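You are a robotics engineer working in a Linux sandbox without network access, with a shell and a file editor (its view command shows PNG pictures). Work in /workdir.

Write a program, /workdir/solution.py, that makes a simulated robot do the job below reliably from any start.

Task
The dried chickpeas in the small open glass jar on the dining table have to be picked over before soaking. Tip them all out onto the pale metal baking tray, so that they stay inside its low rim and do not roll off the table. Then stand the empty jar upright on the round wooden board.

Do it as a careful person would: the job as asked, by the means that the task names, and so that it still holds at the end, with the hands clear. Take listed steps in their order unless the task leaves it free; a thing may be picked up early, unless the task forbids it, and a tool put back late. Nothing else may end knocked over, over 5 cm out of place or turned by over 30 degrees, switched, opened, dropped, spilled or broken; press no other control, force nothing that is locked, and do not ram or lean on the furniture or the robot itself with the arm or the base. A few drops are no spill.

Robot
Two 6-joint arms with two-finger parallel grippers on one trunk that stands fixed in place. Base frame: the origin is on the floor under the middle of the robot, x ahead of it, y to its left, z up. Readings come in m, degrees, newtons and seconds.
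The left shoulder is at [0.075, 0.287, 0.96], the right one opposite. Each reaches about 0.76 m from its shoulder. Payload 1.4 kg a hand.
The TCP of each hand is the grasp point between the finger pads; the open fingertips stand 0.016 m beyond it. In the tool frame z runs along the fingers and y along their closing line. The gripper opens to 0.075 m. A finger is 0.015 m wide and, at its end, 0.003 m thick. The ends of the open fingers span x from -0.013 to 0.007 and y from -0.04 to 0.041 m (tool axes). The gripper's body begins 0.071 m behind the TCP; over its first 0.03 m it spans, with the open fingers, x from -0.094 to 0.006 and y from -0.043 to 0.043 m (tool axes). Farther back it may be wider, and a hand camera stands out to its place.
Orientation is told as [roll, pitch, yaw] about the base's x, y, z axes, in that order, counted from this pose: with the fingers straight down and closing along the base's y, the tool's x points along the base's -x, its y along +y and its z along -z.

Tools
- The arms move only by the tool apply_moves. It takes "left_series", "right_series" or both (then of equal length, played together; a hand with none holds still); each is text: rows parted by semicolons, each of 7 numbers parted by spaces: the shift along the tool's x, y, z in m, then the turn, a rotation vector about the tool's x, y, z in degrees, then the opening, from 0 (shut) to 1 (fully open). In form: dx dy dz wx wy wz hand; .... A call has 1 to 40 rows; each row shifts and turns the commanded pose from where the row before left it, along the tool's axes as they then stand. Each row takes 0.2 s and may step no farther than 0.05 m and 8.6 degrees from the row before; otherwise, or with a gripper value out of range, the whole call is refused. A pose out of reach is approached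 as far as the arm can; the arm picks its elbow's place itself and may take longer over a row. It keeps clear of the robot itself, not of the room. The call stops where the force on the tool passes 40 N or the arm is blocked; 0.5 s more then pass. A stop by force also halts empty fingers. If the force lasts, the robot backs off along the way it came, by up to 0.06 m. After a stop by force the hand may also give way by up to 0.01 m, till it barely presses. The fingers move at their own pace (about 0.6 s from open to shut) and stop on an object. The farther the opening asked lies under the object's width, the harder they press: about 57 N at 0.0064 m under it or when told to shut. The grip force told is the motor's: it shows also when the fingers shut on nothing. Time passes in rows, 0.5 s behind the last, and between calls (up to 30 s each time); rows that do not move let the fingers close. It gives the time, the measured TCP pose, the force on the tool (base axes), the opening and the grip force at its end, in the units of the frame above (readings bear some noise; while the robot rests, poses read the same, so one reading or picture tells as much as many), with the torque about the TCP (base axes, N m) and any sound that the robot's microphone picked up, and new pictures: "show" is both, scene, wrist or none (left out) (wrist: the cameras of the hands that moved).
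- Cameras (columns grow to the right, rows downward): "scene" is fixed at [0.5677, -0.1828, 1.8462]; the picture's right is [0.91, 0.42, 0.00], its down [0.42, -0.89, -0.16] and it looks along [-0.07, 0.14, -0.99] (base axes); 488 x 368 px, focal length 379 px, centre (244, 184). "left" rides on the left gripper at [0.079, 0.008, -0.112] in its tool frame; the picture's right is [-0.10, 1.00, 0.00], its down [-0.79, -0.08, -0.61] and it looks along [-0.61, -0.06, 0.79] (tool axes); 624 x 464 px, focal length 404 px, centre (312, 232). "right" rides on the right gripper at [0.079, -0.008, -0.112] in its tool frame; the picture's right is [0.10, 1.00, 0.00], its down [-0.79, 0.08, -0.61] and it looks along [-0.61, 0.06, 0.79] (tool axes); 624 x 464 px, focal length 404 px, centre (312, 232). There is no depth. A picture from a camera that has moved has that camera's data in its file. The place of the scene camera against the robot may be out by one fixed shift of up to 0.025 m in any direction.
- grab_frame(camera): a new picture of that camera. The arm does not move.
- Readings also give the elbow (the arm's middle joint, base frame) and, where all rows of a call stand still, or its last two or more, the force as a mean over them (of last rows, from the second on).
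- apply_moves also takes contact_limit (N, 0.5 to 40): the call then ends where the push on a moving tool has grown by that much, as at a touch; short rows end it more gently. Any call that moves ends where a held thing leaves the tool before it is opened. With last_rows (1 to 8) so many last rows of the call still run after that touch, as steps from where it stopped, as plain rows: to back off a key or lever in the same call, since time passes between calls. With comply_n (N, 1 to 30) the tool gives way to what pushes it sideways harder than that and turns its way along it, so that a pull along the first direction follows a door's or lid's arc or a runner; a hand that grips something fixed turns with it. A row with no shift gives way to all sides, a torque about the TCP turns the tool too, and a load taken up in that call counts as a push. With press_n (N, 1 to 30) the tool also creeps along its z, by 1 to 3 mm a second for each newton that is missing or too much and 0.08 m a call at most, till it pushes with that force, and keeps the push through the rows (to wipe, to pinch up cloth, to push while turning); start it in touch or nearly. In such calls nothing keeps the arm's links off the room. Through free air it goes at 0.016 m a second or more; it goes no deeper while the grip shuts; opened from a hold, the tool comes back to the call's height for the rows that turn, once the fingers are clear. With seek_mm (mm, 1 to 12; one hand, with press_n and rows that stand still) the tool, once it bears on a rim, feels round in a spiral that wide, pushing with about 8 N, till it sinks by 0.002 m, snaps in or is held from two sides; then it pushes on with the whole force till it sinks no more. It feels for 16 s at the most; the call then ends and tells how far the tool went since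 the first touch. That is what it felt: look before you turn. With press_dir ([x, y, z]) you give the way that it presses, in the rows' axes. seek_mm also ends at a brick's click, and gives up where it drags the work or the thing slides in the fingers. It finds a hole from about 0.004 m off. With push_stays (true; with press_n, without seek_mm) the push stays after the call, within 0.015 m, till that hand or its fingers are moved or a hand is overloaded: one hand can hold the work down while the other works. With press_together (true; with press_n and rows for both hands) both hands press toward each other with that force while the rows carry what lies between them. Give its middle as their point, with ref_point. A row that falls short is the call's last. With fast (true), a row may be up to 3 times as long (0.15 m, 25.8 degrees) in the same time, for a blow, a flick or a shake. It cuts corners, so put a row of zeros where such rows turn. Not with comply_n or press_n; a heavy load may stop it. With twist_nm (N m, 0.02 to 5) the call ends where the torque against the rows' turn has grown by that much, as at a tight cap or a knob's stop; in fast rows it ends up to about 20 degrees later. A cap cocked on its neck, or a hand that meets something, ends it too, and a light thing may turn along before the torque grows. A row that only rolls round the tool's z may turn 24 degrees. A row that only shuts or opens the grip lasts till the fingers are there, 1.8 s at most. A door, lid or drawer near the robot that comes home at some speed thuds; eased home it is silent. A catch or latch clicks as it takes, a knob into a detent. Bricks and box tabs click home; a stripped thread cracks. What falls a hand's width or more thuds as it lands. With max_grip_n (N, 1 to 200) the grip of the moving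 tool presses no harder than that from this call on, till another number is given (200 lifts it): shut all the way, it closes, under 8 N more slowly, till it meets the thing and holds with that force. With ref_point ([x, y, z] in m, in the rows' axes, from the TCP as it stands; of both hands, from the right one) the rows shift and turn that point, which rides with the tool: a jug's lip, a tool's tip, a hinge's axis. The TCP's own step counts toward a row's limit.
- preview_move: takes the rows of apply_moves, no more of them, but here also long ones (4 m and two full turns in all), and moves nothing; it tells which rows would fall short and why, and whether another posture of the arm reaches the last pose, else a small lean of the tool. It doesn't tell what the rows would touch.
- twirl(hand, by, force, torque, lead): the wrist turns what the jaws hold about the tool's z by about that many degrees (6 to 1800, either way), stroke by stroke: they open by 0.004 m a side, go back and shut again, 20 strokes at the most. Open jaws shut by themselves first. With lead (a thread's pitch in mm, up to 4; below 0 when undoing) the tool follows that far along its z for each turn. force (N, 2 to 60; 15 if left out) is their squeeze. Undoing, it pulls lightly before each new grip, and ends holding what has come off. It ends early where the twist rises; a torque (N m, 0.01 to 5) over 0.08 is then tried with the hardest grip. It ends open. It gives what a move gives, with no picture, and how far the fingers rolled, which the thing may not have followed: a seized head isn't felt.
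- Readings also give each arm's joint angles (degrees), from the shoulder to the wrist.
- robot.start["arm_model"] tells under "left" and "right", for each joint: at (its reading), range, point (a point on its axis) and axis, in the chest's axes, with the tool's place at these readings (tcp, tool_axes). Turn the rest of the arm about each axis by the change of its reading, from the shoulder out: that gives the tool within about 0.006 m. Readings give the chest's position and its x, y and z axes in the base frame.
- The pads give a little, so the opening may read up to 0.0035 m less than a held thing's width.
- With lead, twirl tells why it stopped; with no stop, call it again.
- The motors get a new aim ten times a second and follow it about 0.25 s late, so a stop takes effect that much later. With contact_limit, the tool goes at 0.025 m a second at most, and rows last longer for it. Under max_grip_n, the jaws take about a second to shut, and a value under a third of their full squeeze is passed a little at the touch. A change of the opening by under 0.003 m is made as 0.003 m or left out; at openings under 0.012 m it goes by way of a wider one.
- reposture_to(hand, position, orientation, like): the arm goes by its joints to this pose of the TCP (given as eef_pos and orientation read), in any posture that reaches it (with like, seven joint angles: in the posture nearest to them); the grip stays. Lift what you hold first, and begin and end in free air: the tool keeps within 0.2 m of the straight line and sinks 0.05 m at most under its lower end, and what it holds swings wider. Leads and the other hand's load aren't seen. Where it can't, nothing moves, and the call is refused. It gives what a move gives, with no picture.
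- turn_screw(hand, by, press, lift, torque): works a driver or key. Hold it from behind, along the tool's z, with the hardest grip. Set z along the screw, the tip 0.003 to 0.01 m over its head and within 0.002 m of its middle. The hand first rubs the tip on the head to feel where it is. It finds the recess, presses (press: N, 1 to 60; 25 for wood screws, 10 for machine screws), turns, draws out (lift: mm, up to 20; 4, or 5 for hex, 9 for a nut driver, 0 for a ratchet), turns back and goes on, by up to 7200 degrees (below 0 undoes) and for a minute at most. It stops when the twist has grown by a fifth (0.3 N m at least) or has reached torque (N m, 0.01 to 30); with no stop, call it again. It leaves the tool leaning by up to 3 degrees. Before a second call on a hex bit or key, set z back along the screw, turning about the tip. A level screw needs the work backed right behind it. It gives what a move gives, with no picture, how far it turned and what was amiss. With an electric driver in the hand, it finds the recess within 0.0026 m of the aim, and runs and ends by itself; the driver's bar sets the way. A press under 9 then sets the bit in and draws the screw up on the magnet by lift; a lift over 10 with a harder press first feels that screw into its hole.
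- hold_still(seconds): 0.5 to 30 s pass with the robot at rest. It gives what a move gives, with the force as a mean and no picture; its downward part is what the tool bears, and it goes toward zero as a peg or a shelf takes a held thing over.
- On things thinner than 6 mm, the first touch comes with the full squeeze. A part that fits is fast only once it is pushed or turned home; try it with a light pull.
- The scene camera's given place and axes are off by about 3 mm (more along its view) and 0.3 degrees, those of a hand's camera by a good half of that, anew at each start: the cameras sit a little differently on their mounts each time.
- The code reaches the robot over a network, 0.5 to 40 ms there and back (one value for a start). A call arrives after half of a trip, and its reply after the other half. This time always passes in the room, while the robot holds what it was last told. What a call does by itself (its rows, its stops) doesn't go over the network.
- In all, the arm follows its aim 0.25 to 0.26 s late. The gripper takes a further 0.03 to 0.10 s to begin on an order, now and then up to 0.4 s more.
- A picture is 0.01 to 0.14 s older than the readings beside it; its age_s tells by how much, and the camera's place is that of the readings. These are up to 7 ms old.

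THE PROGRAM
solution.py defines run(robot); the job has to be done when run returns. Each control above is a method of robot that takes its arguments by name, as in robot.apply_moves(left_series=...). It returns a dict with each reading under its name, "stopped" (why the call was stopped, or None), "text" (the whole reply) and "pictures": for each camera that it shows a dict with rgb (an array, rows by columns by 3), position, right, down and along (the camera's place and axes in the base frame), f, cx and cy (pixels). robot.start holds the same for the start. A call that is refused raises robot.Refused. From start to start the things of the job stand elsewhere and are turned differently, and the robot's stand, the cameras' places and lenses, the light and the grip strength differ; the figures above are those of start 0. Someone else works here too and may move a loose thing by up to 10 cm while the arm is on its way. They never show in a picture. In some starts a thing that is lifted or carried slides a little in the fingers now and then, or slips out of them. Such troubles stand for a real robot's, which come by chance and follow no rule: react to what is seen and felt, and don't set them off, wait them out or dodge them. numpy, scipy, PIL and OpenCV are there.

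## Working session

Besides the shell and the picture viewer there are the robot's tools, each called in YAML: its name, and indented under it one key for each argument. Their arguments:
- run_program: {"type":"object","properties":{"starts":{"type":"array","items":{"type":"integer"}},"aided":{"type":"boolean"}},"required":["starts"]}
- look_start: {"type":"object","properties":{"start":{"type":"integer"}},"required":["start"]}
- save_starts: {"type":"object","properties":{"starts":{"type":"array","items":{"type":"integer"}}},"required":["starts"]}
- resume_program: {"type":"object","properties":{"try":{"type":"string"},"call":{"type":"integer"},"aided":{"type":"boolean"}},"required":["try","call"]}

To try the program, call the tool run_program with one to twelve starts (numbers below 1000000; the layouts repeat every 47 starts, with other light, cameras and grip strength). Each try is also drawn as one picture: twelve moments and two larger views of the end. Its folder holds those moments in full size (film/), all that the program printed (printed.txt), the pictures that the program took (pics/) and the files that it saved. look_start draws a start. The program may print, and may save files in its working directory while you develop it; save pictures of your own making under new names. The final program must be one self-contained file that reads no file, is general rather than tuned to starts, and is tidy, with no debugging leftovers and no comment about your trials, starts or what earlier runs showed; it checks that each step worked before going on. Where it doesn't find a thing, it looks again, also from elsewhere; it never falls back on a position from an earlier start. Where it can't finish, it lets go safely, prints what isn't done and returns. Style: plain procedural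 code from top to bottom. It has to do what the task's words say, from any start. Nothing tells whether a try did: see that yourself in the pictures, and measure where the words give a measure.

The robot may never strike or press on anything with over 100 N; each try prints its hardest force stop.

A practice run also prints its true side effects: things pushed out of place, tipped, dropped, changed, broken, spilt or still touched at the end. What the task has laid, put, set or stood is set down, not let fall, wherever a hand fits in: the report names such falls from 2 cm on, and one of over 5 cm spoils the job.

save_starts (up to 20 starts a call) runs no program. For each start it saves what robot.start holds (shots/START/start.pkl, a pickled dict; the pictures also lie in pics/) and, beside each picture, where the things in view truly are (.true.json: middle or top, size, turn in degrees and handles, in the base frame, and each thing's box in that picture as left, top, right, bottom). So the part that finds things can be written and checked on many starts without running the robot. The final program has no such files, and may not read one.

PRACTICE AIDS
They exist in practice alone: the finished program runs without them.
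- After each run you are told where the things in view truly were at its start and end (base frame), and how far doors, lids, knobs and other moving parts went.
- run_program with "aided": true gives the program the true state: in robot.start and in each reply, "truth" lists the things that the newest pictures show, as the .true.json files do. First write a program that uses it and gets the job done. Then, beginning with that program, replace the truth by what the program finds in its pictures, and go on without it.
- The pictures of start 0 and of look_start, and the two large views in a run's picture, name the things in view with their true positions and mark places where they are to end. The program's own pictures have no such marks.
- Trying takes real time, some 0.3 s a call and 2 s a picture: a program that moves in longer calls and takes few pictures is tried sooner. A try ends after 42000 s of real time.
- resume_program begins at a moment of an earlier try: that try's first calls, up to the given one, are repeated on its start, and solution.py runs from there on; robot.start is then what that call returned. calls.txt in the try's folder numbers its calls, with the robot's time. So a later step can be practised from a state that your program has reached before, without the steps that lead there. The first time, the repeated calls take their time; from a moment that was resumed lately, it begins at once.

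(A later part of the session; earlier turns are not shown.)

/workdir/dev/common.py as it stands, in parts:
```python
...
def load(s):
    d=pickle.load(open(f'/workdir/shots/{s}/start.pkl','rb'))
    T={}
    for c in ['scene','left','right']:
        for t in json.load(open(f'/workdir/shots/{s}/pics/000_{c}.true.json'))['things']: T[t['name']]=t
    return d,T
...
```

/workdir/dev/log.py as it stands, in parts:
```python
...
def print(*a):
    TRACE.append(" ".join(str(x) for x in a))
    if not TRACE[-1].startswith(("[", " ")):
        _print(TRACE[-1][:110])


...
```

View /workdir/runs/024_start488/film.png

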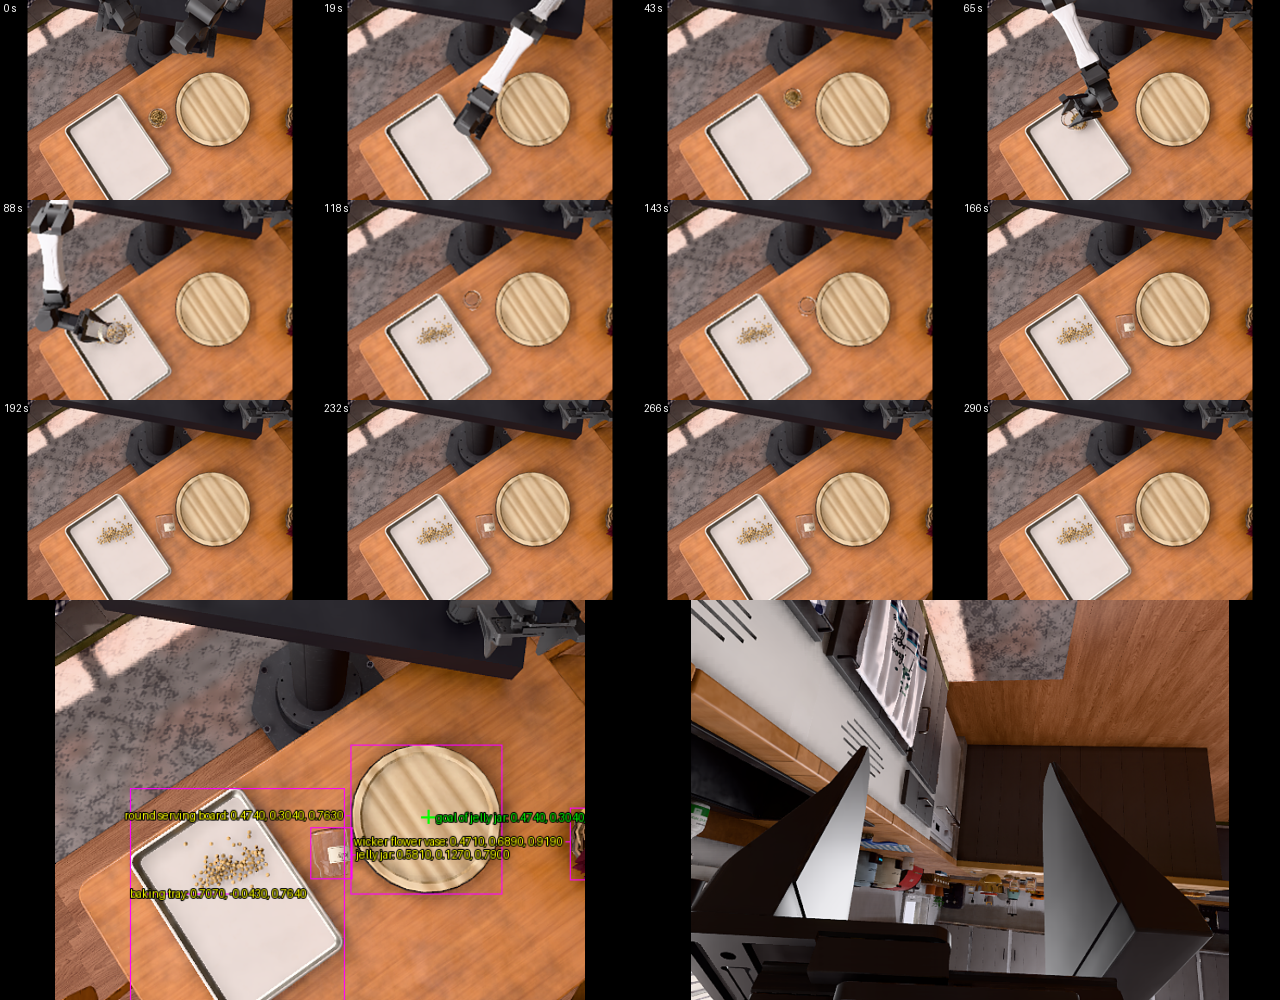

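```bash
cd /workdir && cut -c1-165 runs/026_start514/trace.txt | head -64; echo; echo ======; cut -c1-165 runs/024_start490/trace.txt | sed -n '/== SET/,$p' | head -110
```

```text
[1]  t 3.1 right x13 at [ 0.1603 -0.4729  1.1111] w 0.0750 gf 0 F [1.5, 0.2, 2.2]
[2]  t 5.1 left x7 at [0.2562 0.3348 1.1112] w 0.0750 gf 0 F [0.7, -1.3, 3.3]
[3] grab_frame scene
    tray [ 0.408  -0.5258] yaw -0 score 0.68
    board [ 0.4575 -0.118 ] yaw 0 score 1.00
    pea guesses [array([ 0.228, -0.222])]
    mouth guesses [array([ 0.224, -0.224])]
    guess [ 0.228 -0.222]
    carry 8.4 ('right', 90.0, array([ 0.32 , -0.31 ,  0.755]))
 == PICK right 90.0 [ 0.228 -0.222]
[4]  t 10.2 right x21 at [ 0.2284 -0.2216  0.9389] w 0.0750 gf 0 F [2.2, -1.3, 2.5]
[5] grab_frame right
   ring [ 0.21   -0.2271  0.8458] axis [0.06 0.01 1.  ] sup 0.83
    sight [ 0.2144 -0.2264  0.845 ] off [-14.   -4.8 -93.9]
[6]  t 12.4 right x6 at [ 0.2155 -0.2267  0.8804] w 0.0750 gf 0 F [-0.3, 0.7, 3.3]
[7] grab_frame right
   ring [ 0.2121 -0.2276  0.8444] axis [0.04 0.02 1.  ] sup 0.86
    sight [ 0.2137 -0.2271  0.8442] off [ -1.8  -0.4 -36.2]
[8]  t 14.1 right x5 at [ 0.2139 -0.2276  0.8456] w 0.0750 gf 0 F [-0.3, 0.9, 1.7]
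[9] grab_frame right
   ring [ 0.2132 -0.2282  0.8443] axis [0.05 0.01 1.  ] sup 0.89
[10]  t 15.8 right x4 at [ 0.2126 -0.2279  0.8443] w 0.0580 gf 1 F [-0.7, 0.6, 0.8]
[11]  t 16.6 right x1 at [ 0.2138 -0.2269  0.8426] w 0.0585 gf 3 F [-1.8, -1.1, 7.1]
[12]  t 17.8 right x2 at [ 0.2134 -0.2268  0.8456] w 0.0549 gf 53 F [-0.6, 1.0, 6.9]
[13]  t 18.5 right x1 at [ 0.2133 -0.2266  0.8456] w 0.0549 gf 53 F [0.4, 1.1, 9.3]
[14]  t 19.8 right x4 at [ 0.2096 -0.227   0.8769] w 0.0549 gf 53 F [-0.8, -1.2, -5.2]
[15]  t 20.5 right x1 at [ 0.2135 -0.2277  0.8833] w 0.0549 gf 53 F [0.0, -0.5, -3.9]
[16] grab_frame right
   ring [ 0.2127 -0.2279  0.8825] axis [0.04 0.03 1.  ] sup 0.86
   HELD mouth [ 0.7 -0.1  0.9] depth -0.9 pitch 90 tilt 2 true-read None
[17]  t 23.2 right x10 at [ 0.3225 -0.3101  0.8874] w 0.0549 gf 53 F [-4.2, -0.4, -2.0]
 == SET [ 0.32  -0.31   0.755]
[18] grab_frame right
   ring [ 0.3216 -0.3097  0.8866] axis [0.03 0.03 1.  ] sup 0.89
   HELD mouth [0.9 0.4 0.8] depth -0.8 pitch 90 tilt 2 true-read None
[19]  t 24.0 right x1 at [ 0.322  -0.3108  0.8871] w 0.0549 gf 53 F [-2.8, 0.6, -2.9]
[20]  t 25.1 right x3 at [ 0.3242 -0.3105  0.8665] w 0.0549 gf 52 F [1.0, 0.1, -0.2]
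[21]  t 26.1 right x2 at [ 0.3242 -0.3107  0.8604] w 0.0549 gf 53 F [2.7, 1.3, -0.6]
[22]  t 27.0 right x2 at [ 0.3248 -0.3108  0.8541] w 0.0549 gf 53 F [0.6, 0.2, -0.6]
[23]  t 27.9 right x2 at [ 0.3252 -0.311   0.8482] w 0.0549 gf 53 F [-0.7, 0.4, -0.1]
[24]  t 28.8 right x2 at [ 0.3249 -0.3113  0.845 ] w 0.0549 gf 53 F [-0.9, 1.1, 3.1]
[25]  t 29.7 right x2 at [ 0.3252 -0.3112  0.8448] w 0.0549 gf 53 F [-0.8, 1.0, 7.3]
[26]  t 30.7 right x2 at [ 0.3252 -0.3111  0.8445] w 0.0549 gf 53 F [2.3, 0.0, 10.5]
[27]  t 31.4 right x1 at [ 0.3251 -0.3106  0.8448] w 0.0549 gf 53 F [0.3, -0.7, 6.9]
[28]  t 33.7 right x5 at [ 0.3236 -0.3109  0.8383] w 0.0750 gf 0 F [-0.2, 0.6, 0.8]
[29]  t 35.4 right x6 at [ 0.3252 -0.3109  0.9215] w 0.0750 gf 0 F [0.2, 0.2, -2.8]
[30] grab_frame right
   ring [ 0.3216 -0.3103  0.8454] axis [ 0.03 -0.03  1.  ] sup 0.99
[31]  t 38.5 right x12 at [ 0.1606 -0.4762  1.1065] w 0.0750 gf 0 F [0.8, 1.6, -3.9]
[32] grab_frame scene
    tray [ 0.3808 -0.5258] yaw -0 score 0.69
    board [ 0.4573 -0.1181] yaw 0 score 1.00
 == PICK right 152.0 [ 0.3241 -0.3129]
[33]  t 44.1 right x24 at [ 0.3254 -0.3178  0.9313] w 0.0750 gf 0 F [3.0, 1.5, -0.1]
[34] grab_frame right
   ring [ 0.3224 -0.3115  0.8443] axis [ 0.05 -0.02  1.  ] sup 0.99
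    sight [ 0.3256 -0.313   0.8441] off [  0.2   4.8 -87.2]
[35]  t 46.4 right x6 at [ 0.3277 -0.317   0.8731] w 0.0750 gf 0 F [-0.5, -0.2, 2.3]
[36] grab_frame right
   ring [ 0.3253 -0.3115  0.8428] axis [0.06 0.01 1.  ] sup 0.97
    sight [ 0.3267 -0.3117  0.8427] off [ -1.    5.3 -30.4]
[37]  t 48.3 right x5 at [ 0.3257 -0.3166  0.8398] w 0.0750 gf 0 F [-0.7, -2.6, 1.4]
[38] grab_frame right
   ring [ 0.3267 -0.3109  0.8422] axis [ 0.05 -0.01  1.  ] sup 0.86

======
 == SET [ 0.288 -0.326  0.755]
[40] grab_frame right
   ring [ 0.2826 -0.329   0.8707] axis [-0.06  0.09  0.99] sup 0.68
   HELD mouth [-4.7  0.8  0.7] depth -4.6 pitch 156 tilt 6 true-read None
[41]  t 59.1 right x1 at [ 0.2832 -0.3268  0.8773] w 0.0533 gf 56 F [1.0, -4.4, -4.7]
[42]  t 60.2 right x3 at [ 0.2861 -0.3245  0.8699] w 0.0533 gf 56 F [0.5, -1.4, -0.9]
[43]  t 61.1 right x2 at [ 0.2858 -0.3244  0.8636] w 0.0533 gf 57 F [-0.6, 0.2, 0.1]
[44]  t 62.1 right x2 at [ 0.2855 -0.3241  0.8577] w 0.0533 gf 56 F [-0.5, -0.2, 0.1]
[45]  t 63.0 right x2 at [ 0.2849 -0.3237  0.852 ] w 0.0533 gf 57 F [-1.5, 0.9, 0.0]
[46]  t 63.9 right x2 at [ 0.2847 -0.3235  0.847 ] w 0.0533 gf 56 F [-1.6, 0.9, 0.8]
[47]  t 64.8 right x2 at [ 0.285  -0.3239  0.8418] w 0.0533 gf 56 F [-1.1, 1.5, 1.1]
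[48]  t 65.7 right x2 at [ 0.2862 -0.3231  0.8411] w 0.0533 gf 56 F [-1.3, 1.5, 3.1]
[49]  t 66.7 right x2 at [ 0.2876 -0.3227  0.841 ] w 0.0533 gf 56 F [-2.9, 0.8, 6.5]
[50]  t 67.4 right x1 at [ 0.2878 -0.3227  0.8415] w 0.0533 gf 56 F [-0.5, -1.7, 1.9]
[51]  t 68.9 right x5 at [ 0.2879 -0.3222  0.8398] w 0.0750 gf 0 F [-0.8, -0.2, 0.2]
[52]  t 70.6 right x6 at [ 0.2856 -0.32    0.9245] w 0.0750 gf 0 F [0.5, 1.0, -2.2]
[53] grab_frame right
   ring [ 0.2929 -0.3274  0.8367] axis [-0.08  0.01  1.  ] sup 0.89
[54]  t 71.8 right x2 at [ 0.2875 -0.3213  0.9565] w 0.0750 gf 0 F [2.1, -1.9, -3.5]
[55]  t 76.7 right x22 at [ 0.1611 -0.4713  1.1096] w 0.0750 gf 0 F [2.2, -1.0, 4.0]
[56] grab_frame scene
    tray [ 0.3897 -0.5659] yaw -0 score 0.88
    board [ 0.4692 -0.1625] yaw 0 score 1.00
    carry 8.9 ('right', 80.0, array([ 0.4692, -0.1625,  0.771 ]))
 == PICK right 80.0 [ 0.2861 -0.3265]
[57]  t 80.3 right x14 at [ 0.2704 -0.3262  0.9362] w 0.0750 gf 0 F [-2.8, -1.6, -1.1]
[58] grab_frame right
   ring [ 0.3055 -0.322   0.8457] axis [-0.04  0.02  1.  ] sup 0.96
    sight [ 0.3027 -0.321   0.8447] off [ 32.3   5.2 -91.5]
[59]  t 82.6 right x7 at [ 0.2996 -0.3183  0.8798] w 0.0750 gf 0 F [-0.3, -2.2, 3.8]
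[60] grab_frame right
   ring None
Taking the job up again: the jar is not where it was expected
[61]  t 83.9 right x3 at [ 0.2954 -0.3184  0.9039] w 0.0750 gf 0 F [0.6, 0.2, -2.6]
[62]  t 86.9 right x12 at [ 0.1604 -0.4711  1.1065] w 0.0750 gf 0 F [-0.7, 0.4, -2.6]
[63] grab_frame scene
    tray [ 0.3898 -0.5659] yaw -0 score 0.87
    board [ 0.4691 -0.1626] yaw 0 score 1.00
    mouth guesses [array([ 0.2587, -0.283 ])]
    guess [ 0.2587 -0.283 ]
    carry 5.4 ('right', 80.0, array([ 0.4691, -0.1626,  0.771 ]))
 == PICK right 80.0 [ 0.2587 -0.283 ]
[64]  t 91.0 right x17 at [ 0.2437 -0.2814  0.9379] w 0.0750 gf 0 F [0.4, -1.2, 2.2]
[65] grab_frame right
   ring [ 0.2447 -0.2857  0.8449] axis [-0.04  0.01  1.  ] sup 0.90
    sight [ 0.2419 -0.2851  0.8449] off [ -1.8  -3.7 -93. ]
[66]  t 93.0 right x6 at [ 0.2395 -0.2828  0.8972] w 0.0750 gf 0 F [1.8, 0.5, 1.0]
[67] grab_frame right
   ring [ 0.2429 -0.2857  0.8448] axis [-0.04  0.02  1.  ] sup 0.89
    sight [ 0.241  -0.2851  0.8447] off [  1.5  -2.3 -52.5]
[68]  t 93.9 right x1 at [ 0.2395 -0.2828  0.8971] w 0.0750 gf 0 F [0.6, 0.3, 0.4]
[69] grab_frame right
   ring [ 0.2429 -0.2857  0.8449] axis [-0.05  0.02  1.  ] sup 0.90
    sight [ 0.2409 -0.2851  0.8448] off [  1.4  -2.3 -52.3]
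[70]  t 94.8 right x1 at [ 0.2394 -0.2828  0.8971] w 0.0750 gf 0 F [1.5, -1.2, 0.6]
[71] grab_frame right
   ring [ 0.2428 -0.2857  0.8449] axis [-0.04  0.01  1.  ] sup 0.92
    sight [ 0.2407 -0.285   0.8448] off [  1.3  -2.2 -52.3]
[72]  t 95.7 right x1 at [ 0.2396 -0.2833  0.8971] w 0.0750 gf 0 F [0.7, -0.2, 1.6]
[73] grab_frame right
   ring [ 0.243  -0.2862  0.8446] axis [-0.05  0.02  1.  ] sup 0.88
    sight [ 0.2408 -0.2854  0.8445] off [  1.2  -2.1 -52.6]
Taking the job up again: the hand does not come to rest over the jar
[74]  t 96.7 right x1 at [ 0.2385 -0.2827  0.9071] w 0.0750 gf 0 F [-1.3, -0.8, -3.5]
[75]  t 100.0 right x14 at [ 0.1773 -0.4728  1.1388] w 0.0750 gf 0 F [1.6, 0.0, -2.6]
[76] grab_frame scene
    tray [ 0.3899 -0.5663] yaw 0 score 0.91
    board [ 0.4691 -0.1625] yaw 0 score 1.00
    carry 4.4 ('right', 90.0, array([ 0.4291, -0.1625,  0.771 ]))
 == PICK right 90.0 [ 0.2408 -0.2854]
[77]  t 104.2 right x17 at [ 0.2534 -0.28    0.9741] w 0.0750 gf 0 F [1.9, -1.4, 3.0]
[78] grab_frame right
   ring [ 0.2446 -0.2851  0.8418] axis [-0.02  0.03  1.  ] sup 0.88
    sight [ 0.2421 -0.282   0.8419] off [ -11.3   -2.  -132.2]
[79]  t 106.5 right x7 at [ 0.2478 -0.2768  0.9018] w 0.0750 gf 0 F [2.9, -1.2, 0.8]
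[80] grab_frame right
   ring [ 0.2417 -0.2853  0.8423] axis [-0.04  0.01  1.  ] sup 0.88
    sight [ 0.2401 -0.2843  0.8423] off [ -7.7  -7.5 -59.5]
[81]  t 107.5 right x1 at [ 0.2438 -0.2806  0.8982] w 0.0750 gf 0 F [2.8, 2.1, 1.1]
[82] grab_frame right
   ring [ 0.2419 -0.2865  0.8424] axis [-0.05 -0.    1.  ] sup 0.96
    sight [ 0.24   -0.2859  0.8424] off [ -3.8  -5.3 -55.8]
[83]  t 108.4 right x1 at [ 0.2439 -0.2838  0.8982] w 0.0750 gf 0 F [4.4, 1.8, -0.5]
[84] grab_frame right
   ring [ 0.2412 -0.2867  0.8424] axis [-0.05  0.    1.  ] sup 0.93
    sight [ 0.239  -0.2862  0.8425] off [ -4.9  -2.4 -55.7]
[85]  t 109.3 right x1 at [ 0.2433 -0.2844  0.8984] w 0.0750 gf 0 F [2.9, 0.9, 0.1]
[86] grab_frame right
   ring [ 0.2411 -0.2867  0.8421] axis [-0.05  0.    1.  ] sup 0.93
    sight [ 0.2388 -0.2862  0.8422] off [ -4.5  -1.8 -56.2]
[87]  t 111.0 right x5 at [ 0.2419 -0.2851  0.8689] w 0.0750 gf 0 F [0.2, 0.9, 1.8]
[88] grab_frame right
   ring [ 0.2404 -0.2865  0.8416] axis [-0.05  0.02  1.  ] sup 0.89
[89]  t 111.9 right x1 at [ 0.239  -0.2864  0.8644] w 0.0750 gf 0 F [-0.4, -0.1, 2.2]
[90] grab_frame right
   ring [ 0.24   -0.2863  0.8415] axis [-0.04  0.02  1.  ] sup 0.89
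[91]  t 112.8 right x1 at [ 0.2369 -0.2868  0.8615] w 0.0750 gf 0 F [-3.8, 0.1, -0.4]
[92] grab_frame right
   ring [ 0.2391 -0.2863  0.8415] axis [-0.04  0.02  1.  ] sup 0.89
[93]  t 113.6 right x1 at [ 0.2366 -0.2866  0.861 ] w 0.0750 gf 0 F [-0.8, 0.6, 2.2]
[94] grab_frame right
   ring [ 0.2392 -0.286   0.8416] axis [-0.04  0.02  1.  ] sup 0.90
Taking the job up again: the fingers do not get down around the jar's neck
[95]  t 115.1 right x4 at [ 0.2379 -0.2873  0.9051] w 0.0750 gf 0 F [-0.2, 0.4, -2.3]
[96]  t 118.2 right x13 at [ 0.1774 -0.4726  1.1402] w 0.0750 gf 0 F [1.3, 2.6, -5.6]
[97] grab_frame scene
    tray [ 0.3897 -0.5663] yaw 0 score 0.91
    board [ 0.4691 -0.1625] yaw 0 score 1.00
    carry 3.6 ('right', 105.0, array([ 0.4518, -0.1725,  0.771 ]))
 == PICK right 105.0 [ 0.2388 -0.2862]
```

View /workdir/runs/026_start514/film.png

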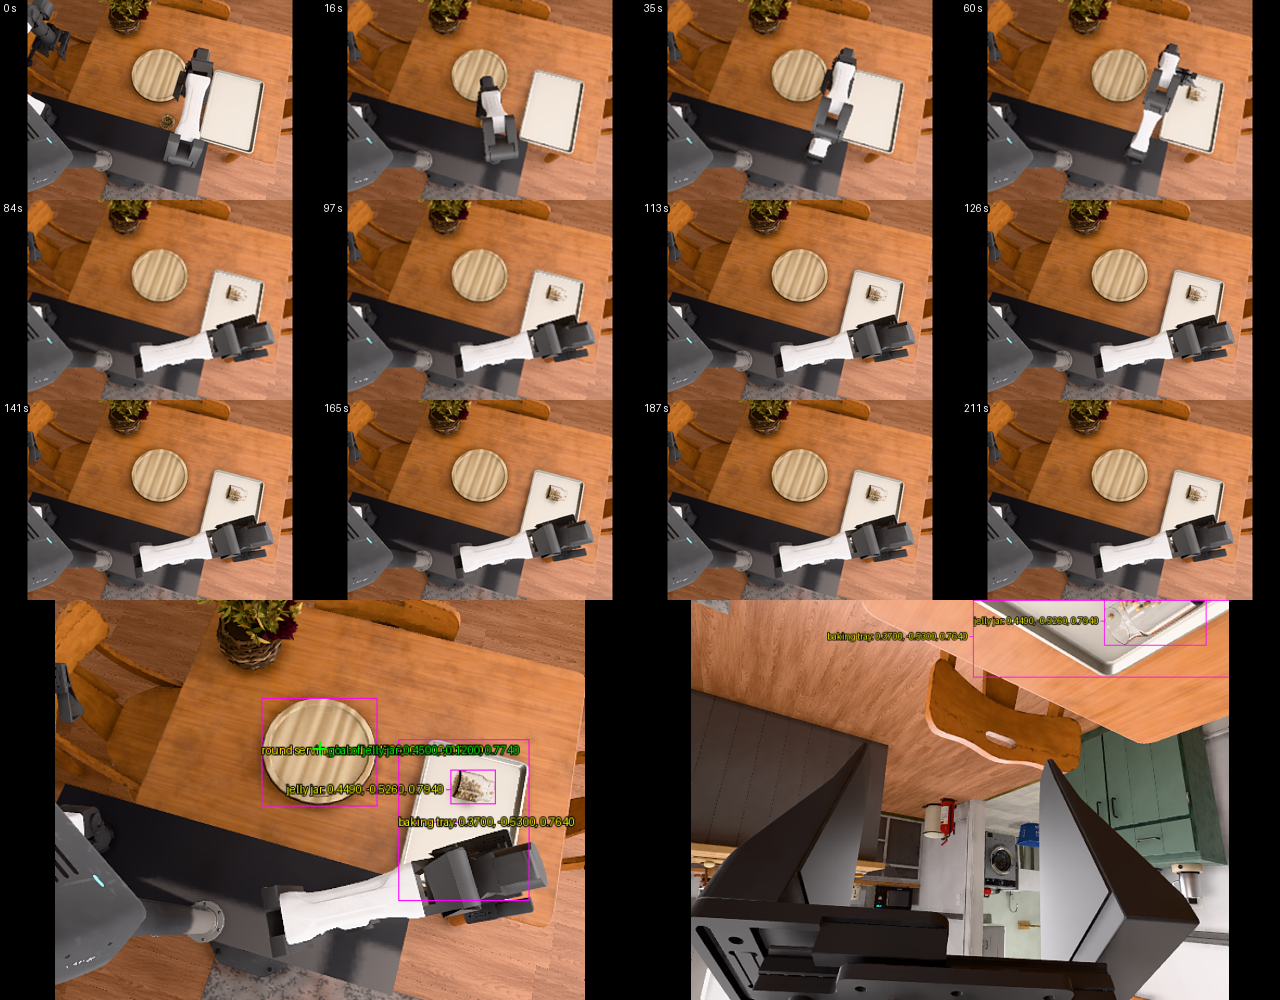

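View /workdir/runs/024_start490/film.png

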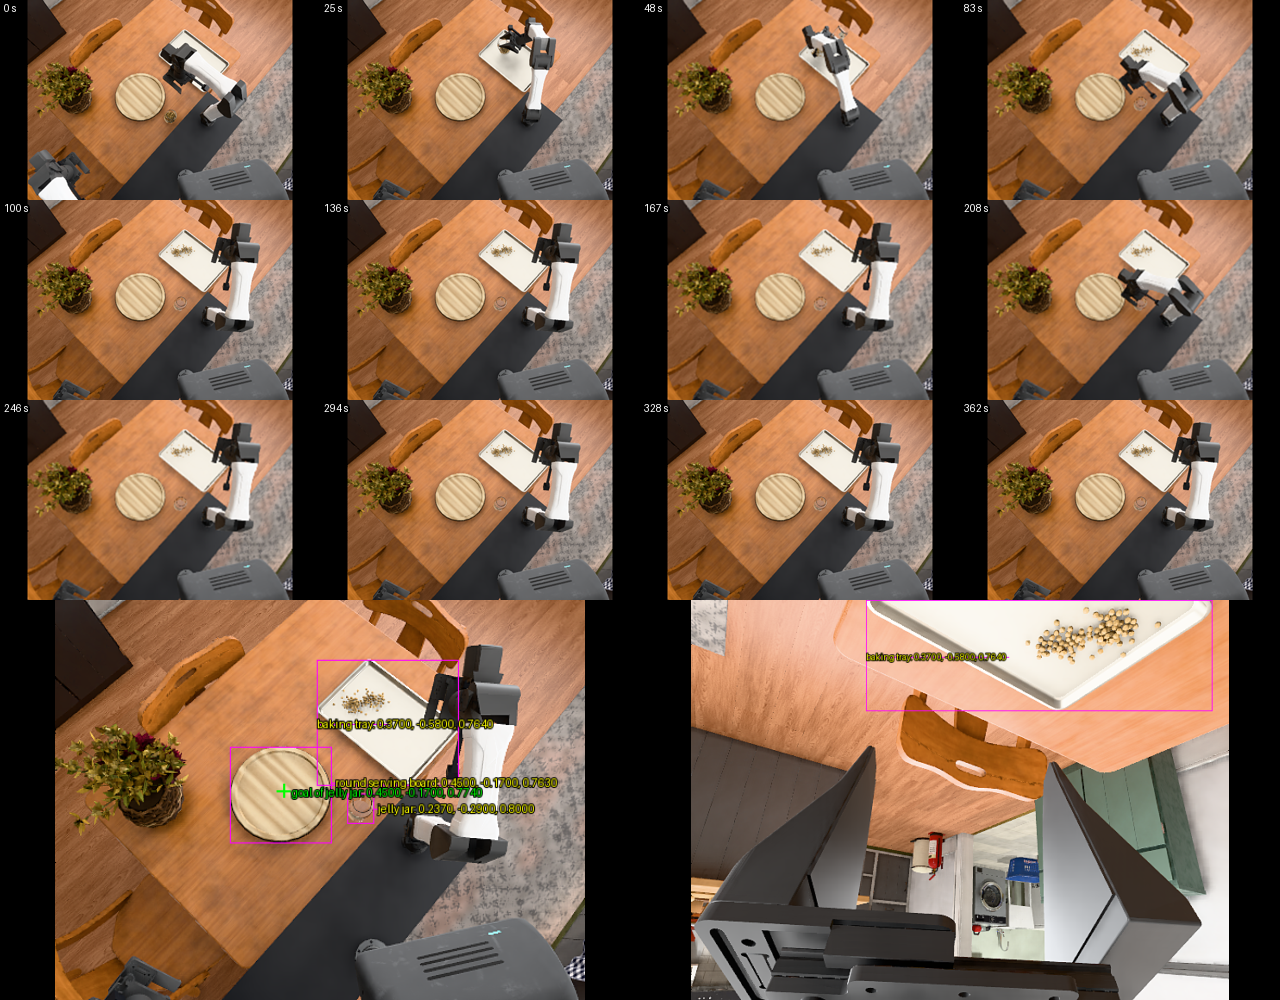

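```bash
cd /workdir && python3 - <<'EOF'
import pickle
L=pickle.load(open('runs/024_start490/log.pkl','rb'))
for i in (65,67,78,86,88,92):
    print(i+1,L[i][0]); print(L[i][2]['text'][:900]); print()
EOF
cut -c1-165 runs/026_start514/trace.txt | sed -n 64,100p; grep -E "PICK|Taking" runs/024_start490/trace.txt | cut -c1-100
```

```text
66 apply_moves
clock: 93.0
left_eef_pos: [0.2554, 0.3356, 1.1098]
left_orientation: [0.2, -34.9, 10.1]
left_ft_force: [-0.4, -0.3, 0.1]
left_torque: [0.0, 0.02, 0.04]
left_gripper_width: 0.075
left_gripper_force: 0.0
left_joint angles: [-10.2, -29.7, 0.0, 99.0, 75.9, 90.2, -0.1]
left_elbow: [-0.0491, 0.28, 1.1891]
right_eef_pos: [0.2395, -0.2828, 0.8972]
right_orientation: [-0.1, -11.1, 4.8]
right_ft_force: [1.8, 0.5, 1.0]
right_torque: [0.02, 0.04, 0.02]
right_gripper_width: 0.075
right_gripper_force: 0.1
right_joint angles: [5.5, -18.9, 0.0, 138.4, 49.5, 90.2, 0.7]
right_elbow: [-0.005, -0.3061, 1.2099]
right hand out of reach, approached as far as the arm can: row 5 (row 5: the arm would meet the robot's body; short by 0.01 m and 0.0 degrees)
right joints allow a turn about the tool's z of: [130.0, -130.0]
chest position: [-0.0001, -0.0, 0.96]
chest axes: [[1.0, 0.0, 0.0], [0.0, 1.0, 0.0], [0.0, 0.0

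68 apply_moves
clock: 93.9
left_eef_pos: [0.2554, 0.3356, 1.1098]
left_orientation: [0.2, -34.9, 10.1]
left_ft_force: [-0.2, 0.0, -0.2]
left_torque: [0.05, -0.01, 0.01]
left_gripper_width: 0.075
left_gripper_force: 0.0
left_joint angles: [-10.2, -29.7, 0.0, 99.0, 75.9, 90.2, -0.1]
left_elbow: [-0.0491, 0.28, 1.1891]
right_eef_pos: [0.2395, -0.2828, 0.8971]
right_orientation: [-0.1, -11.1, 4.9]
right_ft_force: [0.6, 0.3, 0.4]
right_torque: [0.04, 0.07, -0.01]
right_gripper_width: 0.075
right_gripper_force: 0.1
right_joint angles: [5.5, -18.9, 0.0, 138.4, 49.5, 90.2, 0.7]
right_elbow: [-0.005, -0.3061, 1.2099]
right hand out of reach, approached as far as the arm can: row 1 (row 1: the arm would meet the robot's body; short by 0.012 m and 1.0 degrees)
right joints allow a turn about the tool's z of: [130.0, -130.0]
chest position: [-0.0001, -0.0, 0.96]
chest axes: [[1.0, 0.0, 0.0], [0.0, 1.0, 0.0], [0.0,

79 apply_moves
clock: 106.5
left_eef_pos: [0.2554, 0.3356, 1.1098]
left_orientation: [0.2, -34.9, 10.1]
left_ft_force: [0.5, -0.5, -0.1]
left_torque: [0.0, 0.0, 0.01]
left_gripper_width: 0.075
left_gripper_force: 0.0
left_joint angles: [-10.2, -29.7, 0.0, 99.0, 75.8, 90.1, -0.1]
left_elbow: [-0.0491, 0.28, 1.1891]
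right_eef_pos: [0.2478, -0.2768, 0.9018]
right_orientation: [-0.1, -1.4, 4.6]
right_ft_force: [2.9, -1.2, 0.8]
right_torque: [0.06, 0.02, 0.09]
right_gripper_width: 0.075
right_gripper_force: 0.1
right_joint angles: [6.7, -7.0, 0.0, 129.0, 56.6, 90.2, 2.1]
right_elbow: [0.0482, -0.301, 1.2221]
right joints allow a turn about the tool's z of: [120.0, -130.0]
chest position: [-0.0001, -0.0, 0.96]
chest axes: [[1.0, 0.0, 0.0], [0.0, 1.0, 0.0], [0.0, 0.0, 1.0]]

87 apply_moves
clock: 111.0
left_eef_pos: [0.2554, 0.3356, 1.1098]
left_orientation: [0.2, -34.9, 10.1]
left_ft_force: [-0.4, 0.3, 0.1]
left_torque: [0.0, 0.04, 0.02]
left_gripper_width: 0.075
left_gripper_force: 0.1
left_joint angles: [-10.2, -29.7, 0.0, 99.0, 75.8, 90.1, -0.1]
left_elbow: [-0.0491, 0.28, 1.1891]
right_eef_pos: [0.2419, -0.2851, 0.8689]
right_orientation: [-0.6, -1.9, 4.7]
right_ft_force: [0.2, 0.9, 1.8]
right_torque: [0.05, 0.05, -0.03]
right_gripper_width: 0.075
right_gripper_force: 0.0
right_joint angles: [5.1, -6.0, 0.0, 136.1, 48.0, 90.6, 0.4]
right_elbow: [0.052, -0.3009, 1.2232]
right joints allow a turn about the tool's z of: [130.0, -130.0]
chest position: [-0.0001, -0.0, 0.96]
chest axes: [[1.0, 0.0, 0.0], [0.0, 1.0, 0.0], [0.0, 0.0, 1.0]]

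89 apply_moves
clock: 111.9
left_eef_pos: [0.2554, 0.3356, 1.1098]
left_orientation: [0.2, -34.9, 10.1]
left_ft_force: [-0.1, -0.1, 0.1]
left_torque: [0.05, 0.03, -0.01]
left_gripper_width: 0.075
left_gripper_force: 0.1
left_joint angles: [-10.2, -29.7, 0.0, 99.0, 75.8, 90.1, -0.1]
left_elbow: [-0.0491, 0.28, 1.1891]
right_eef_pos: [0.239, -0.2864, 0.8644]
right_orientation: [-1.0, -0.9, 4.8]
right_ft_force: [-0.4, -0.1, 2.2]
right_torque: [0.03, 0.06, -0.02]
right_gripper_width: 0.075
right_gripper_force: 0.0
right_joint angles: [5.2, -5.1, 0.0, 136.7, 47.6, 91.0, 0.4]
right_elbow: [0.056, -0.2999, 1.223]
right joints allow a turn about the tool's z of: [130.0, -130.0]
chest position: [-0.0001, -0.0, 0.96]
chest axes: [[1.0, 0.0, 0.0], [0.0, 1.0, 0.0], [0.0, 0.0, 1.0]]

93 apply_moves
clock: 113.6
left_eef_pos: [0.2554, 0.3356, 1.1098]
left_orientation: [0.2, -34.9, 10.1]
left_ft_force: [-0.2, -0.1, 0.8]
left_torque: [0.01, 0.02, 0.01]
left_gripper_width: 0.075
left_gripper_force: 0.1
left_joint angles: [-10.2, -29.7, 0.0, 99.0, 75.8, 90.1, -0.1]
left_elbow: [-0.0491, 0.28, 1.1891]
right_eef_pos: [0.2366, -0.2866, 0.861]
right_orientation: [-0.9, 0.1, 4.8]
right_ft_force: [-0.8, 0.6, 2.2]
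right_torque: [0.02, -0.03, 0.02]
right_gripper_width: 0.075
right_gripper_force: 0.0
right_joint angles: [5.2, -4.2, 0.0, 136.9, 47.5, 90.9, 0.4]
right_elbow: [0.061, -0.3, 1.223]
right joints allow a turn about the tool's z of: [130.0, -130.0]
chest position: [-0.0001, -0.0, 0.96]
chest axes: [[1.0, 0.0, 0.0], [0.0, 1.0, 0.0], [0.0, 0.0, 1.0]]

   ring [ 0.3267 -0.3109  0.8422] axis [ 0.05 -0.01  1.  ] sup 0.86
[39]  t 49.1 right x1 at [ 0.3274 -0.3147  0.8367] w 0.0750 gf 0 F [-1.9, -3.4, 1.5]
[40] grab_frame right
   ring [ 0.3269 -0.3105  0.8426] axis [ 0.06 -0.02  1.  ] sup 0.90
[41]  t 50.9 right x4 at [ 0.3269 -0.3152  0.8382] w 0.0591 gf 6 F [-0.6, -1.8, 1.3]
[42]  t 51.6 right x1 at [ 0.3271 -0.3158  0.838 ] w 0.0591 gf 5 F [-2.7, -1.8, 5.5]
[43]  t 52.7 right x2 at [ 0.3277 -0.3163  0.8408] w 0.0552 gf 54 F [-1.5, -0.5, 5.1]
[44]  t 53.5 right x1 at [ 0.3276 -0.3163  0.8408] w 0.0552 gf 54 F [0.2, -1.1, 5.0]
[45]  t 55.0 right x5 at [ 0.3262 -0.3148  0.8688] w 0.0552 gf 54 F [-0.8, 0.6, -5.7]
[46]  t 55.7 right x1 at [ 0.326  -0.3161  0.8781] w 0.0552 gf 54 F [0.7, 1.7, -4.8]
[47] grab_frame right
   ring [ 0.3264 -0.3136  0.8791] axis [ 0.03 -0.05  1.  ] sup 0.79
   HELD mouth [-0.2 -0.7 -2.6] depth 0.9 pitch 154 tilt 4 true-read None
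   spot [ 0.456 -0.542] 25.0 152.5 True
   swings [-6.1747  6.1747] margin 0.119
[48]  t 59.8 right x17 at [ 0.4408 -0.4841  0.8982] w 0.0000 gf 37 F [0.6, 1.1, 0.5] STOPPED stopped in row 14 (right hand): the held thing left the tool; the comman
Taking the job up again: the right arm was stopped: stopped in row 14 (right hand): the held thing left the tool; the commanded pose is now the measured one
[49]  t 60.8 right x2 at [ 0.4393 -0.4835  0.9071] w 0.0000 gf 36 F [0.5, 1.1, -2.4]
[50]  t 61.9 right x1 at [ 0.4396 -0.4837  0.9098] w 0.0750 gf 0 F [2.7, 0.7, -0.7]
[51]  t 62.8 right x2 at [ 0.4394 -0.4831  0.9337] w 0.0750 gf 0 F [0.2, -1.1, -2.3]
[52]  t 68.9 right x28 at [ 0.1618 -0.4752  1.1119] w 0.0750 gf 0 F [1.9, 0.1, 0.3]
[53] grab_frame scene
    tray [ 0.408  -0.5258] yaw -0 score 0.67
    board [ 0.4575 -0.118 ] yaw 0 score 1.00
    pea guesses []
    mouth guesses [array([ 0.4308, -0.4981])]
    guess [ 0.4308 -0.4981]
 == PICK right 152.0 [ 0.4308 -0.4981]
[54]  t 75.8 right x30 at [ 0.4277 -0.5031  0.933 ] w 0.0750 gf 0 F [-7.1, -1.8, 0.4]
[55] grab_frame right
   ring None
Taking the job up again: the jar is not where it was expected
[56]  t 77.1 right x1 at [ 0.4274 -0.503   0.9387] w 0.0750 gf 0 F [1.5, -0.1, -2.2]
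[57]  t 83.6 right x30 at [ 0.1614 -0.4752  1.1127] w 0.0750 gf 0 F [2.8, 0.0, 3.3]
[58] grab_frame scene
    tray [ 0.408  -0.5257] yaw -0 score 0.67
    board [ 0.4576 -0.1178] yaw 0 score 1.00
 == PICK right 152.0 [ 0.252 -0.19 ]
 == PICK right 80.0 [ 0.2861 -0.3265]
Taking the job up again: the jar is not where it was expected
 == PICK right 80.0 [ 0.2587 -0.283 ]
Taking the job up again: the hand does not come to rest over the jar
 == PICK right 90.0 [ 0.2408 -0.2854]
Taking the job up again: the fingers do not get down around the jar's neck
 == PICK right 105.0 [ 0.2388 -0.2862]
Taking the job up again: the fingers do not get down around the jar's neck
 == PICK right 80.0 [ 0.2373 -0.2824]
Taking the job up again: the hand does not come to rest over the jar
 == PICK right 90.0 [ 0.2406 -0.2847]
Taking the job up again: the fingers do not get down around the jar's neck
 == PICK right 105.0 [ 0.2393 -0.286 ]
Taking the job up again: the fingers do not get down around the jar's neck
 == PICK right 80.0 [ 0.2375 -0.2829]
Taking the job up again: the hand does not come to rest over the jar
 == PICK right 90.0 [ 0.2405 -0.285 ]
Taking the job up again: the fingers do not get down around the jar's neck
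 == PICK right 105.0 [ 0.2389 -0.2864]
Taking the job up again: the fingers do not get down around the jar's neck
 == PICK right 80.0 [ 0.237  -0.2826]
Taking the job up again: the hand does not come to rest over the jar
 == PICK right 90.0 [ 0.2407 -0.286 ]
Taking the job up again: the fingers do not get down around the jar's neck
 == PICK right 105.0 [ 0.2388 -0.2866]
Taking the job up again: the fingers do not get down around the jar's neck
 == PICK right 80.0 [ 0.2374 -0.2828]
Taking the job up again: the hand does not come to rest over the jar
 == PICK right 90.0 [ 0.2408 -0.2855]
Taking the job up again: the fingers do not get down around the jar's neck
 == PICK right 105.0 [ 0.239  -0.2863]
Taking the job up again: the fingers do not get down around the jar's neck
 == PICK right 80.0 [ 0.2375 -0.2825]
Taking the job up again: the hand does not come to rest over the jar
 == PICK left 40.0 [ 0.2406 -0.2851]
Taking the job up again: the jar is not where it was expected
 == PICK right 70.0 [ 0.3406 -0.2851]
Taking the job up again: the jar is not where it was expected
```

```bash
cd /workdir && cut -c1-150 runs/026_start516/trace.txt | grep -E "PICK|SET|STOPPED|Taking|HELD|carry|guess|SOUND|sight|ring None|PEAS" | head -150
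```

```text
    pea guesses [array([ 0.516, -0.058])]
    mouth guesses [array([ 0.516, -0.058])]
    guess [ 0.516 -0.058]
 == PICK right 152.0 [ 0.516 -0.058]
    sight [ 0.5018 -0.0614  0.8515] off [-16.5  -1.1 -82.5]
    sight [ 0.4988 -0.063   0.8531] off [ -6.7   1.8 -21.5]
    sight [ 0.4985 -0.0632  0.8535] off [ -2.4   4.2 -19.8]
[18]  t 24.3 right x4 at [ 0.4989 -0.0662  0.8756] w 0.0000 gf 38 F [1.8, 2.3, -0.3] STOPPED stopped in row 4 (right hand): the held thing left the to
Taking the job up again: the right arm was stopped: stopped in row 4 (right hand): the held thing left the tool; the commanded pose is now the measure
    pea guesses [array([ 0.508, -0.062])]
    mouth guesses [array([ 0.5069, -0.0622])]
    guess [ 0.508 -0.062]
 == PICK right 152.0 [ 0.508 -0.062]
    sight [ 0.4931 -0.0677  0.8507] off [-17.4  -2.3 -84. ]
    sight [ 0.4897 -0.0677  0.8524] off [ -7.9   3.2 -24.2]
    sight [ 0.4894 -0.0679  0.8535] off [ -2.8   3.8 -18.9]
   HELD mouth [ 1.8  3.5 -4. ] depth 3.2 pitch 157 tilt 10 true-read None
   HELD mouth [-2.   3.5 -1.3] depth -1.3 pitch 156 tilt 25 true-read None
   HELD mouth [-5.7  3.4  0.2] depth -4.1 pitch 133 tilt 129 true-read None
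    PEAS True
   HELD mouth [-5.3  3.5  0.1] depth -3.6 pitch 132 tilt 128 true-read None
    PEAS True
   HELD mouth [-5.1  3.2 -0.2] depth -3.3 pitch 133 tilt 129 true-read None
    PEAS True
   HELD mouth [-2.6  2.7 -3. ] depth -0.2 pitch 142 tilt 19 true-read None
 == SET [ 0.4985 -0.0632  0.755 ]
   HELD mouth [-3.7  2.3 -2.1] depth -1.4 pitch 139 tilt 9 true-read None
 == PICK right 152.0 [ 0.5267 -0.0792]
    sight [ 0.5301 -0.0776  0.8523] off [  1.1   6.  -81.2]
    sight [ 0.5266 -0.0782  0.8514] off [ -7.    1.3 -36.6]
    sight [ 0.5251 -0.0765  0.8531] off [ -4.1   4.7 -23.5]
   HELD mouth [-15.6   2.9   1.6] depth -14.4 pitch 151 tilt 8 true-read None
Taking the job up again: the jar has slid to the fingertips
 == SET [ 0.4894 -0.0679  0.755 ]
   HELD mouth [-15.5   3.2   1.2] depth -14.2 pitch 152 tilt 9 true-read None
 == PICK right 152.0 [ 0.4929 -0.0686]
    sight [ 0.4956 -0.0681  0.8486] off [  0.8   5.2 -85.2]
    sight [ 0.4934 -0.0681  0.8493] off [ -5.8   0.2 -31.4]
    sight [ 0.4928 -0.0675  0.8504] off [ -1.8   4.1 -20. ]
   HELD mouth [ 3.1  3.4 -3.3] depth 4.1 pitch 158 tilt 11 true-read None
   HELD mouth [ 3.3  3.8 -2.1] depth 3.8 pitch 157 tilt 25 true-read None
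   HELD mouth [-0.8  2.9 -1.2] depth 0.2 pitch 138 tilt 133 true-read None
    PEAS True
   HELD mouth [-1.2  3.2 -0.7] depth -0.4 pitch 137 tilt 132 true-read None
    PEAS False
   HELD mouth [-0.6  3.2 -1.8] depth 0.7 pitch 139 tilt 19 true-read None
    carry 8.5 ('left', 70.0, array([0.5021, 0.204 , 0.771 ]))
 == SET [ 0.4894 -0.0679  0.755 ]
   HELD mouth [-0.2  2.8 -2.7] depth 1.5 pitch 141 tilt 9 true-read None
    carry 3.0 ('left', 50.0, array([0.5021, 0.204 , 0.771 ]))
 == PICK left 50.0 [ 0.5029 -0.0775]
    sight [ 0.525  -0.0884  0.8508] off [ 58.  -41.1 -68.1]
Taking the job up again: the jar stands elsewhere
    carry 1.5 ('left', 40.0, array([0.5021, 0.2041, 0.771 ]))
 == PICK left 40.0 [ 0.553  -0.1214]
   ring None
Taking the job up again: the jar is not where it was expected
    mouth guesses [array([ 0.519 , -0.0714])]
    guess [ 0.519  -0.0714]
    carry 1.8 ('left', 50.0, array([0.5021, 0.204 , 0.771 ]))
 == PICK left 50.0 [ 0.519  -0.0714]
    sight [ 0.5255 -0.0883  0.8485] off [ 43.1 -47.1 -71.5]
    sight [ 0.5233 -0.088   0.8494] off [ 10.2  -9.4 -24. ]
[201]  t 284.8 left x4 at [ 0.537  -0.0982  0.8819] w 0.0000 gf 37 F [-0.7, 1.1, -0.1] STOPPED stopped in row 4 (left hand): the held thing left the t
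Taking the job up again: the left arm was stopped: stopped in row 4 (left hand): the held thing left the tool; the commanded pose is now the measured 
    mouth guesses [array([ 0.515 , -0.0662])]
    guess [ 0.515  -0.0662]
    carry 3.0 ('left', 50.0, array([0.5021, 0.204 , 0.771 ]))
 == PICK left 50.0 [ 0.515  -0.0662]
    sight [ 0.52   -0.0829  0.8469] off [ 41.3 -45.2 -74.7]
   ring None
Taking the job up again: the jar is not where it was expected
    mouth guesses [array([ 0.514 , -0.0669])]
    guess [ 0.62   -0.0829]
    carry 1.3 ('right', 40.0, array([0.4848, 0.194 , 0.771 ]))
 == PICK right 40.0 [ 0.62   -0.0829]
   ring None
Taking the job up again: the jar is not where it was expected
    mouth guesses [array([ 0.514 , -0.0669])]
    guess [0.57   0.0037]
    carry 1.8 ('left', 50.0, array([0.5022, 0.204 , 0.771 ]))
 == PICK left 50.0 [0.57   0.0037]
Taking the job up again: the jar stands elsewhere
    carry 1.5 ('left', 40.0, array([0.5021, 0.2041, 0.771 ]))
 == PICK left 40.0 [ 0.5192 -0.0818]
    sight [ 0.5197 -0.083   0.8501] off [ 39.5 -33.1 -67.1]
    sight [ 0.5244 -0.0885  0.8469] off [ 17.9 -17.  -25.5]
    sight [ 0.522  -0.0867  0.8473] off [  8.1  -7.2 -23.7]
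    sight [ 0.523  -0.0872  0.8472] off [ 11.6 -10.  -22.6]
Taking the job up again: the jar gives way to the fingers
    carry 1.1 ('left', 50.0, array([0.5021, 0.204 , 0.771 ]))
 == PICK left 50.0 [ 0.523  -0.0872]
    sight [ 0.5203 -0.0818  0.8476] off [ 30.5 -23.4 -75.4]
   ring None
Taking the job up again: the jar is not where it was expected
    mouth guesses [array([ 0.5143, -0.0658])]
    guess [ 0.6203 -0.0818]
    carry 0.8 ('right', 40.0, array([0.4849, 0.194 , 0.771 ]))
 == PICK right 40.0 [ 0.6203 -0.0818]
   ring None
Taking the job up again: the jar is not where it was expected
    mouth guesses [array([ 0.5143, -0.0658])]
    guess [0.5703 0.0048]
    carry 0.9 ('left', 40.0, array([0.5022, 0.204 , 0.771 ]))
 == PICK left 40.0 [0.5703 0.0048]
   ring None
Taking the job up again: the jar is not where it was expected
    mouth guesses [array([ 0.5143, -0.0658])]
    guess [0.4703 0.0048]
    carry 8.5 ('left', 70.0, array([0.5021, 0.204 , 0.771 ]))
 == PICK left 70.0 [0.4703 0.0048]
Taking the job up again: the jar stands elsewhere
    carry 0.6 ('left', 50.0, array([0.5022, 0.204 , 0.771 ]))
 == PICK left 50.0 [ 0.5168 -0.0836]
    sight [ 0.52   -0.0823  0.8477] off [ 37.2 -27.  -75. ]
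   ring None
Taking the job up again: the jar is not where it was expected
    mouth guesses [array([ 0.514 , -0.0663])]
    guess [ 0.62   -0.0823]
    carry 0.5 ('right', 40.0, array([0.4849, 0.194 , 0.771 ]))
 == PICK right 40.0 [ 0.62   -0.0823]
   ring None
Taking the job up again: the jar is not where it was expected
    mouth guesses [array([ 0.514 , -0.0663])]
    guess [0.57   0.0043]
    carry 0.5 ('left', 40.0, array([0.5021, 0.2039, 0.771 ]))
 == PICK left 40.0 [0.57   0.0043]
Taking the job up again: the jar stands elsewhere
    carry 0.3 ('left', 40.0, array([0.5022, 0.204 , 0.771 ]))
 == PICK left 40.0 [ 0.5427 -0.1217]
   ring None
Taking the job up again: the jar is not where it was expected
    mouth guesses [array([ 0.5147, -0.0677])]
    guess [ 0.5147 -0.0677]
    carry 1.0 ('left', 60.0, array([0.5021, 0.204 , 0.771 ]))
 == PICK left 60.0 [ 0.5147 -0.0677]
    sight [ 0.5188 -0.0815  0.8465] off [ 32.8 -37.2 -81.1]
    sight [ 0.5183 -0.083   0.8473] off [  8.5  -9.9 -27.6]
[283]  t 438.3 left x4 at [ 0.5189 -0.0794  0.8813] w 0.0000 gf 35 F [-2.8, 3.2, 0.4] STOPPED stopped in row 4 (left hand): the held thing left the to
Taking the job up again: the left arm was stopped: stopped in row 4 (left hand): the held thing left the tool; the commanded pose is now the measured 
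```

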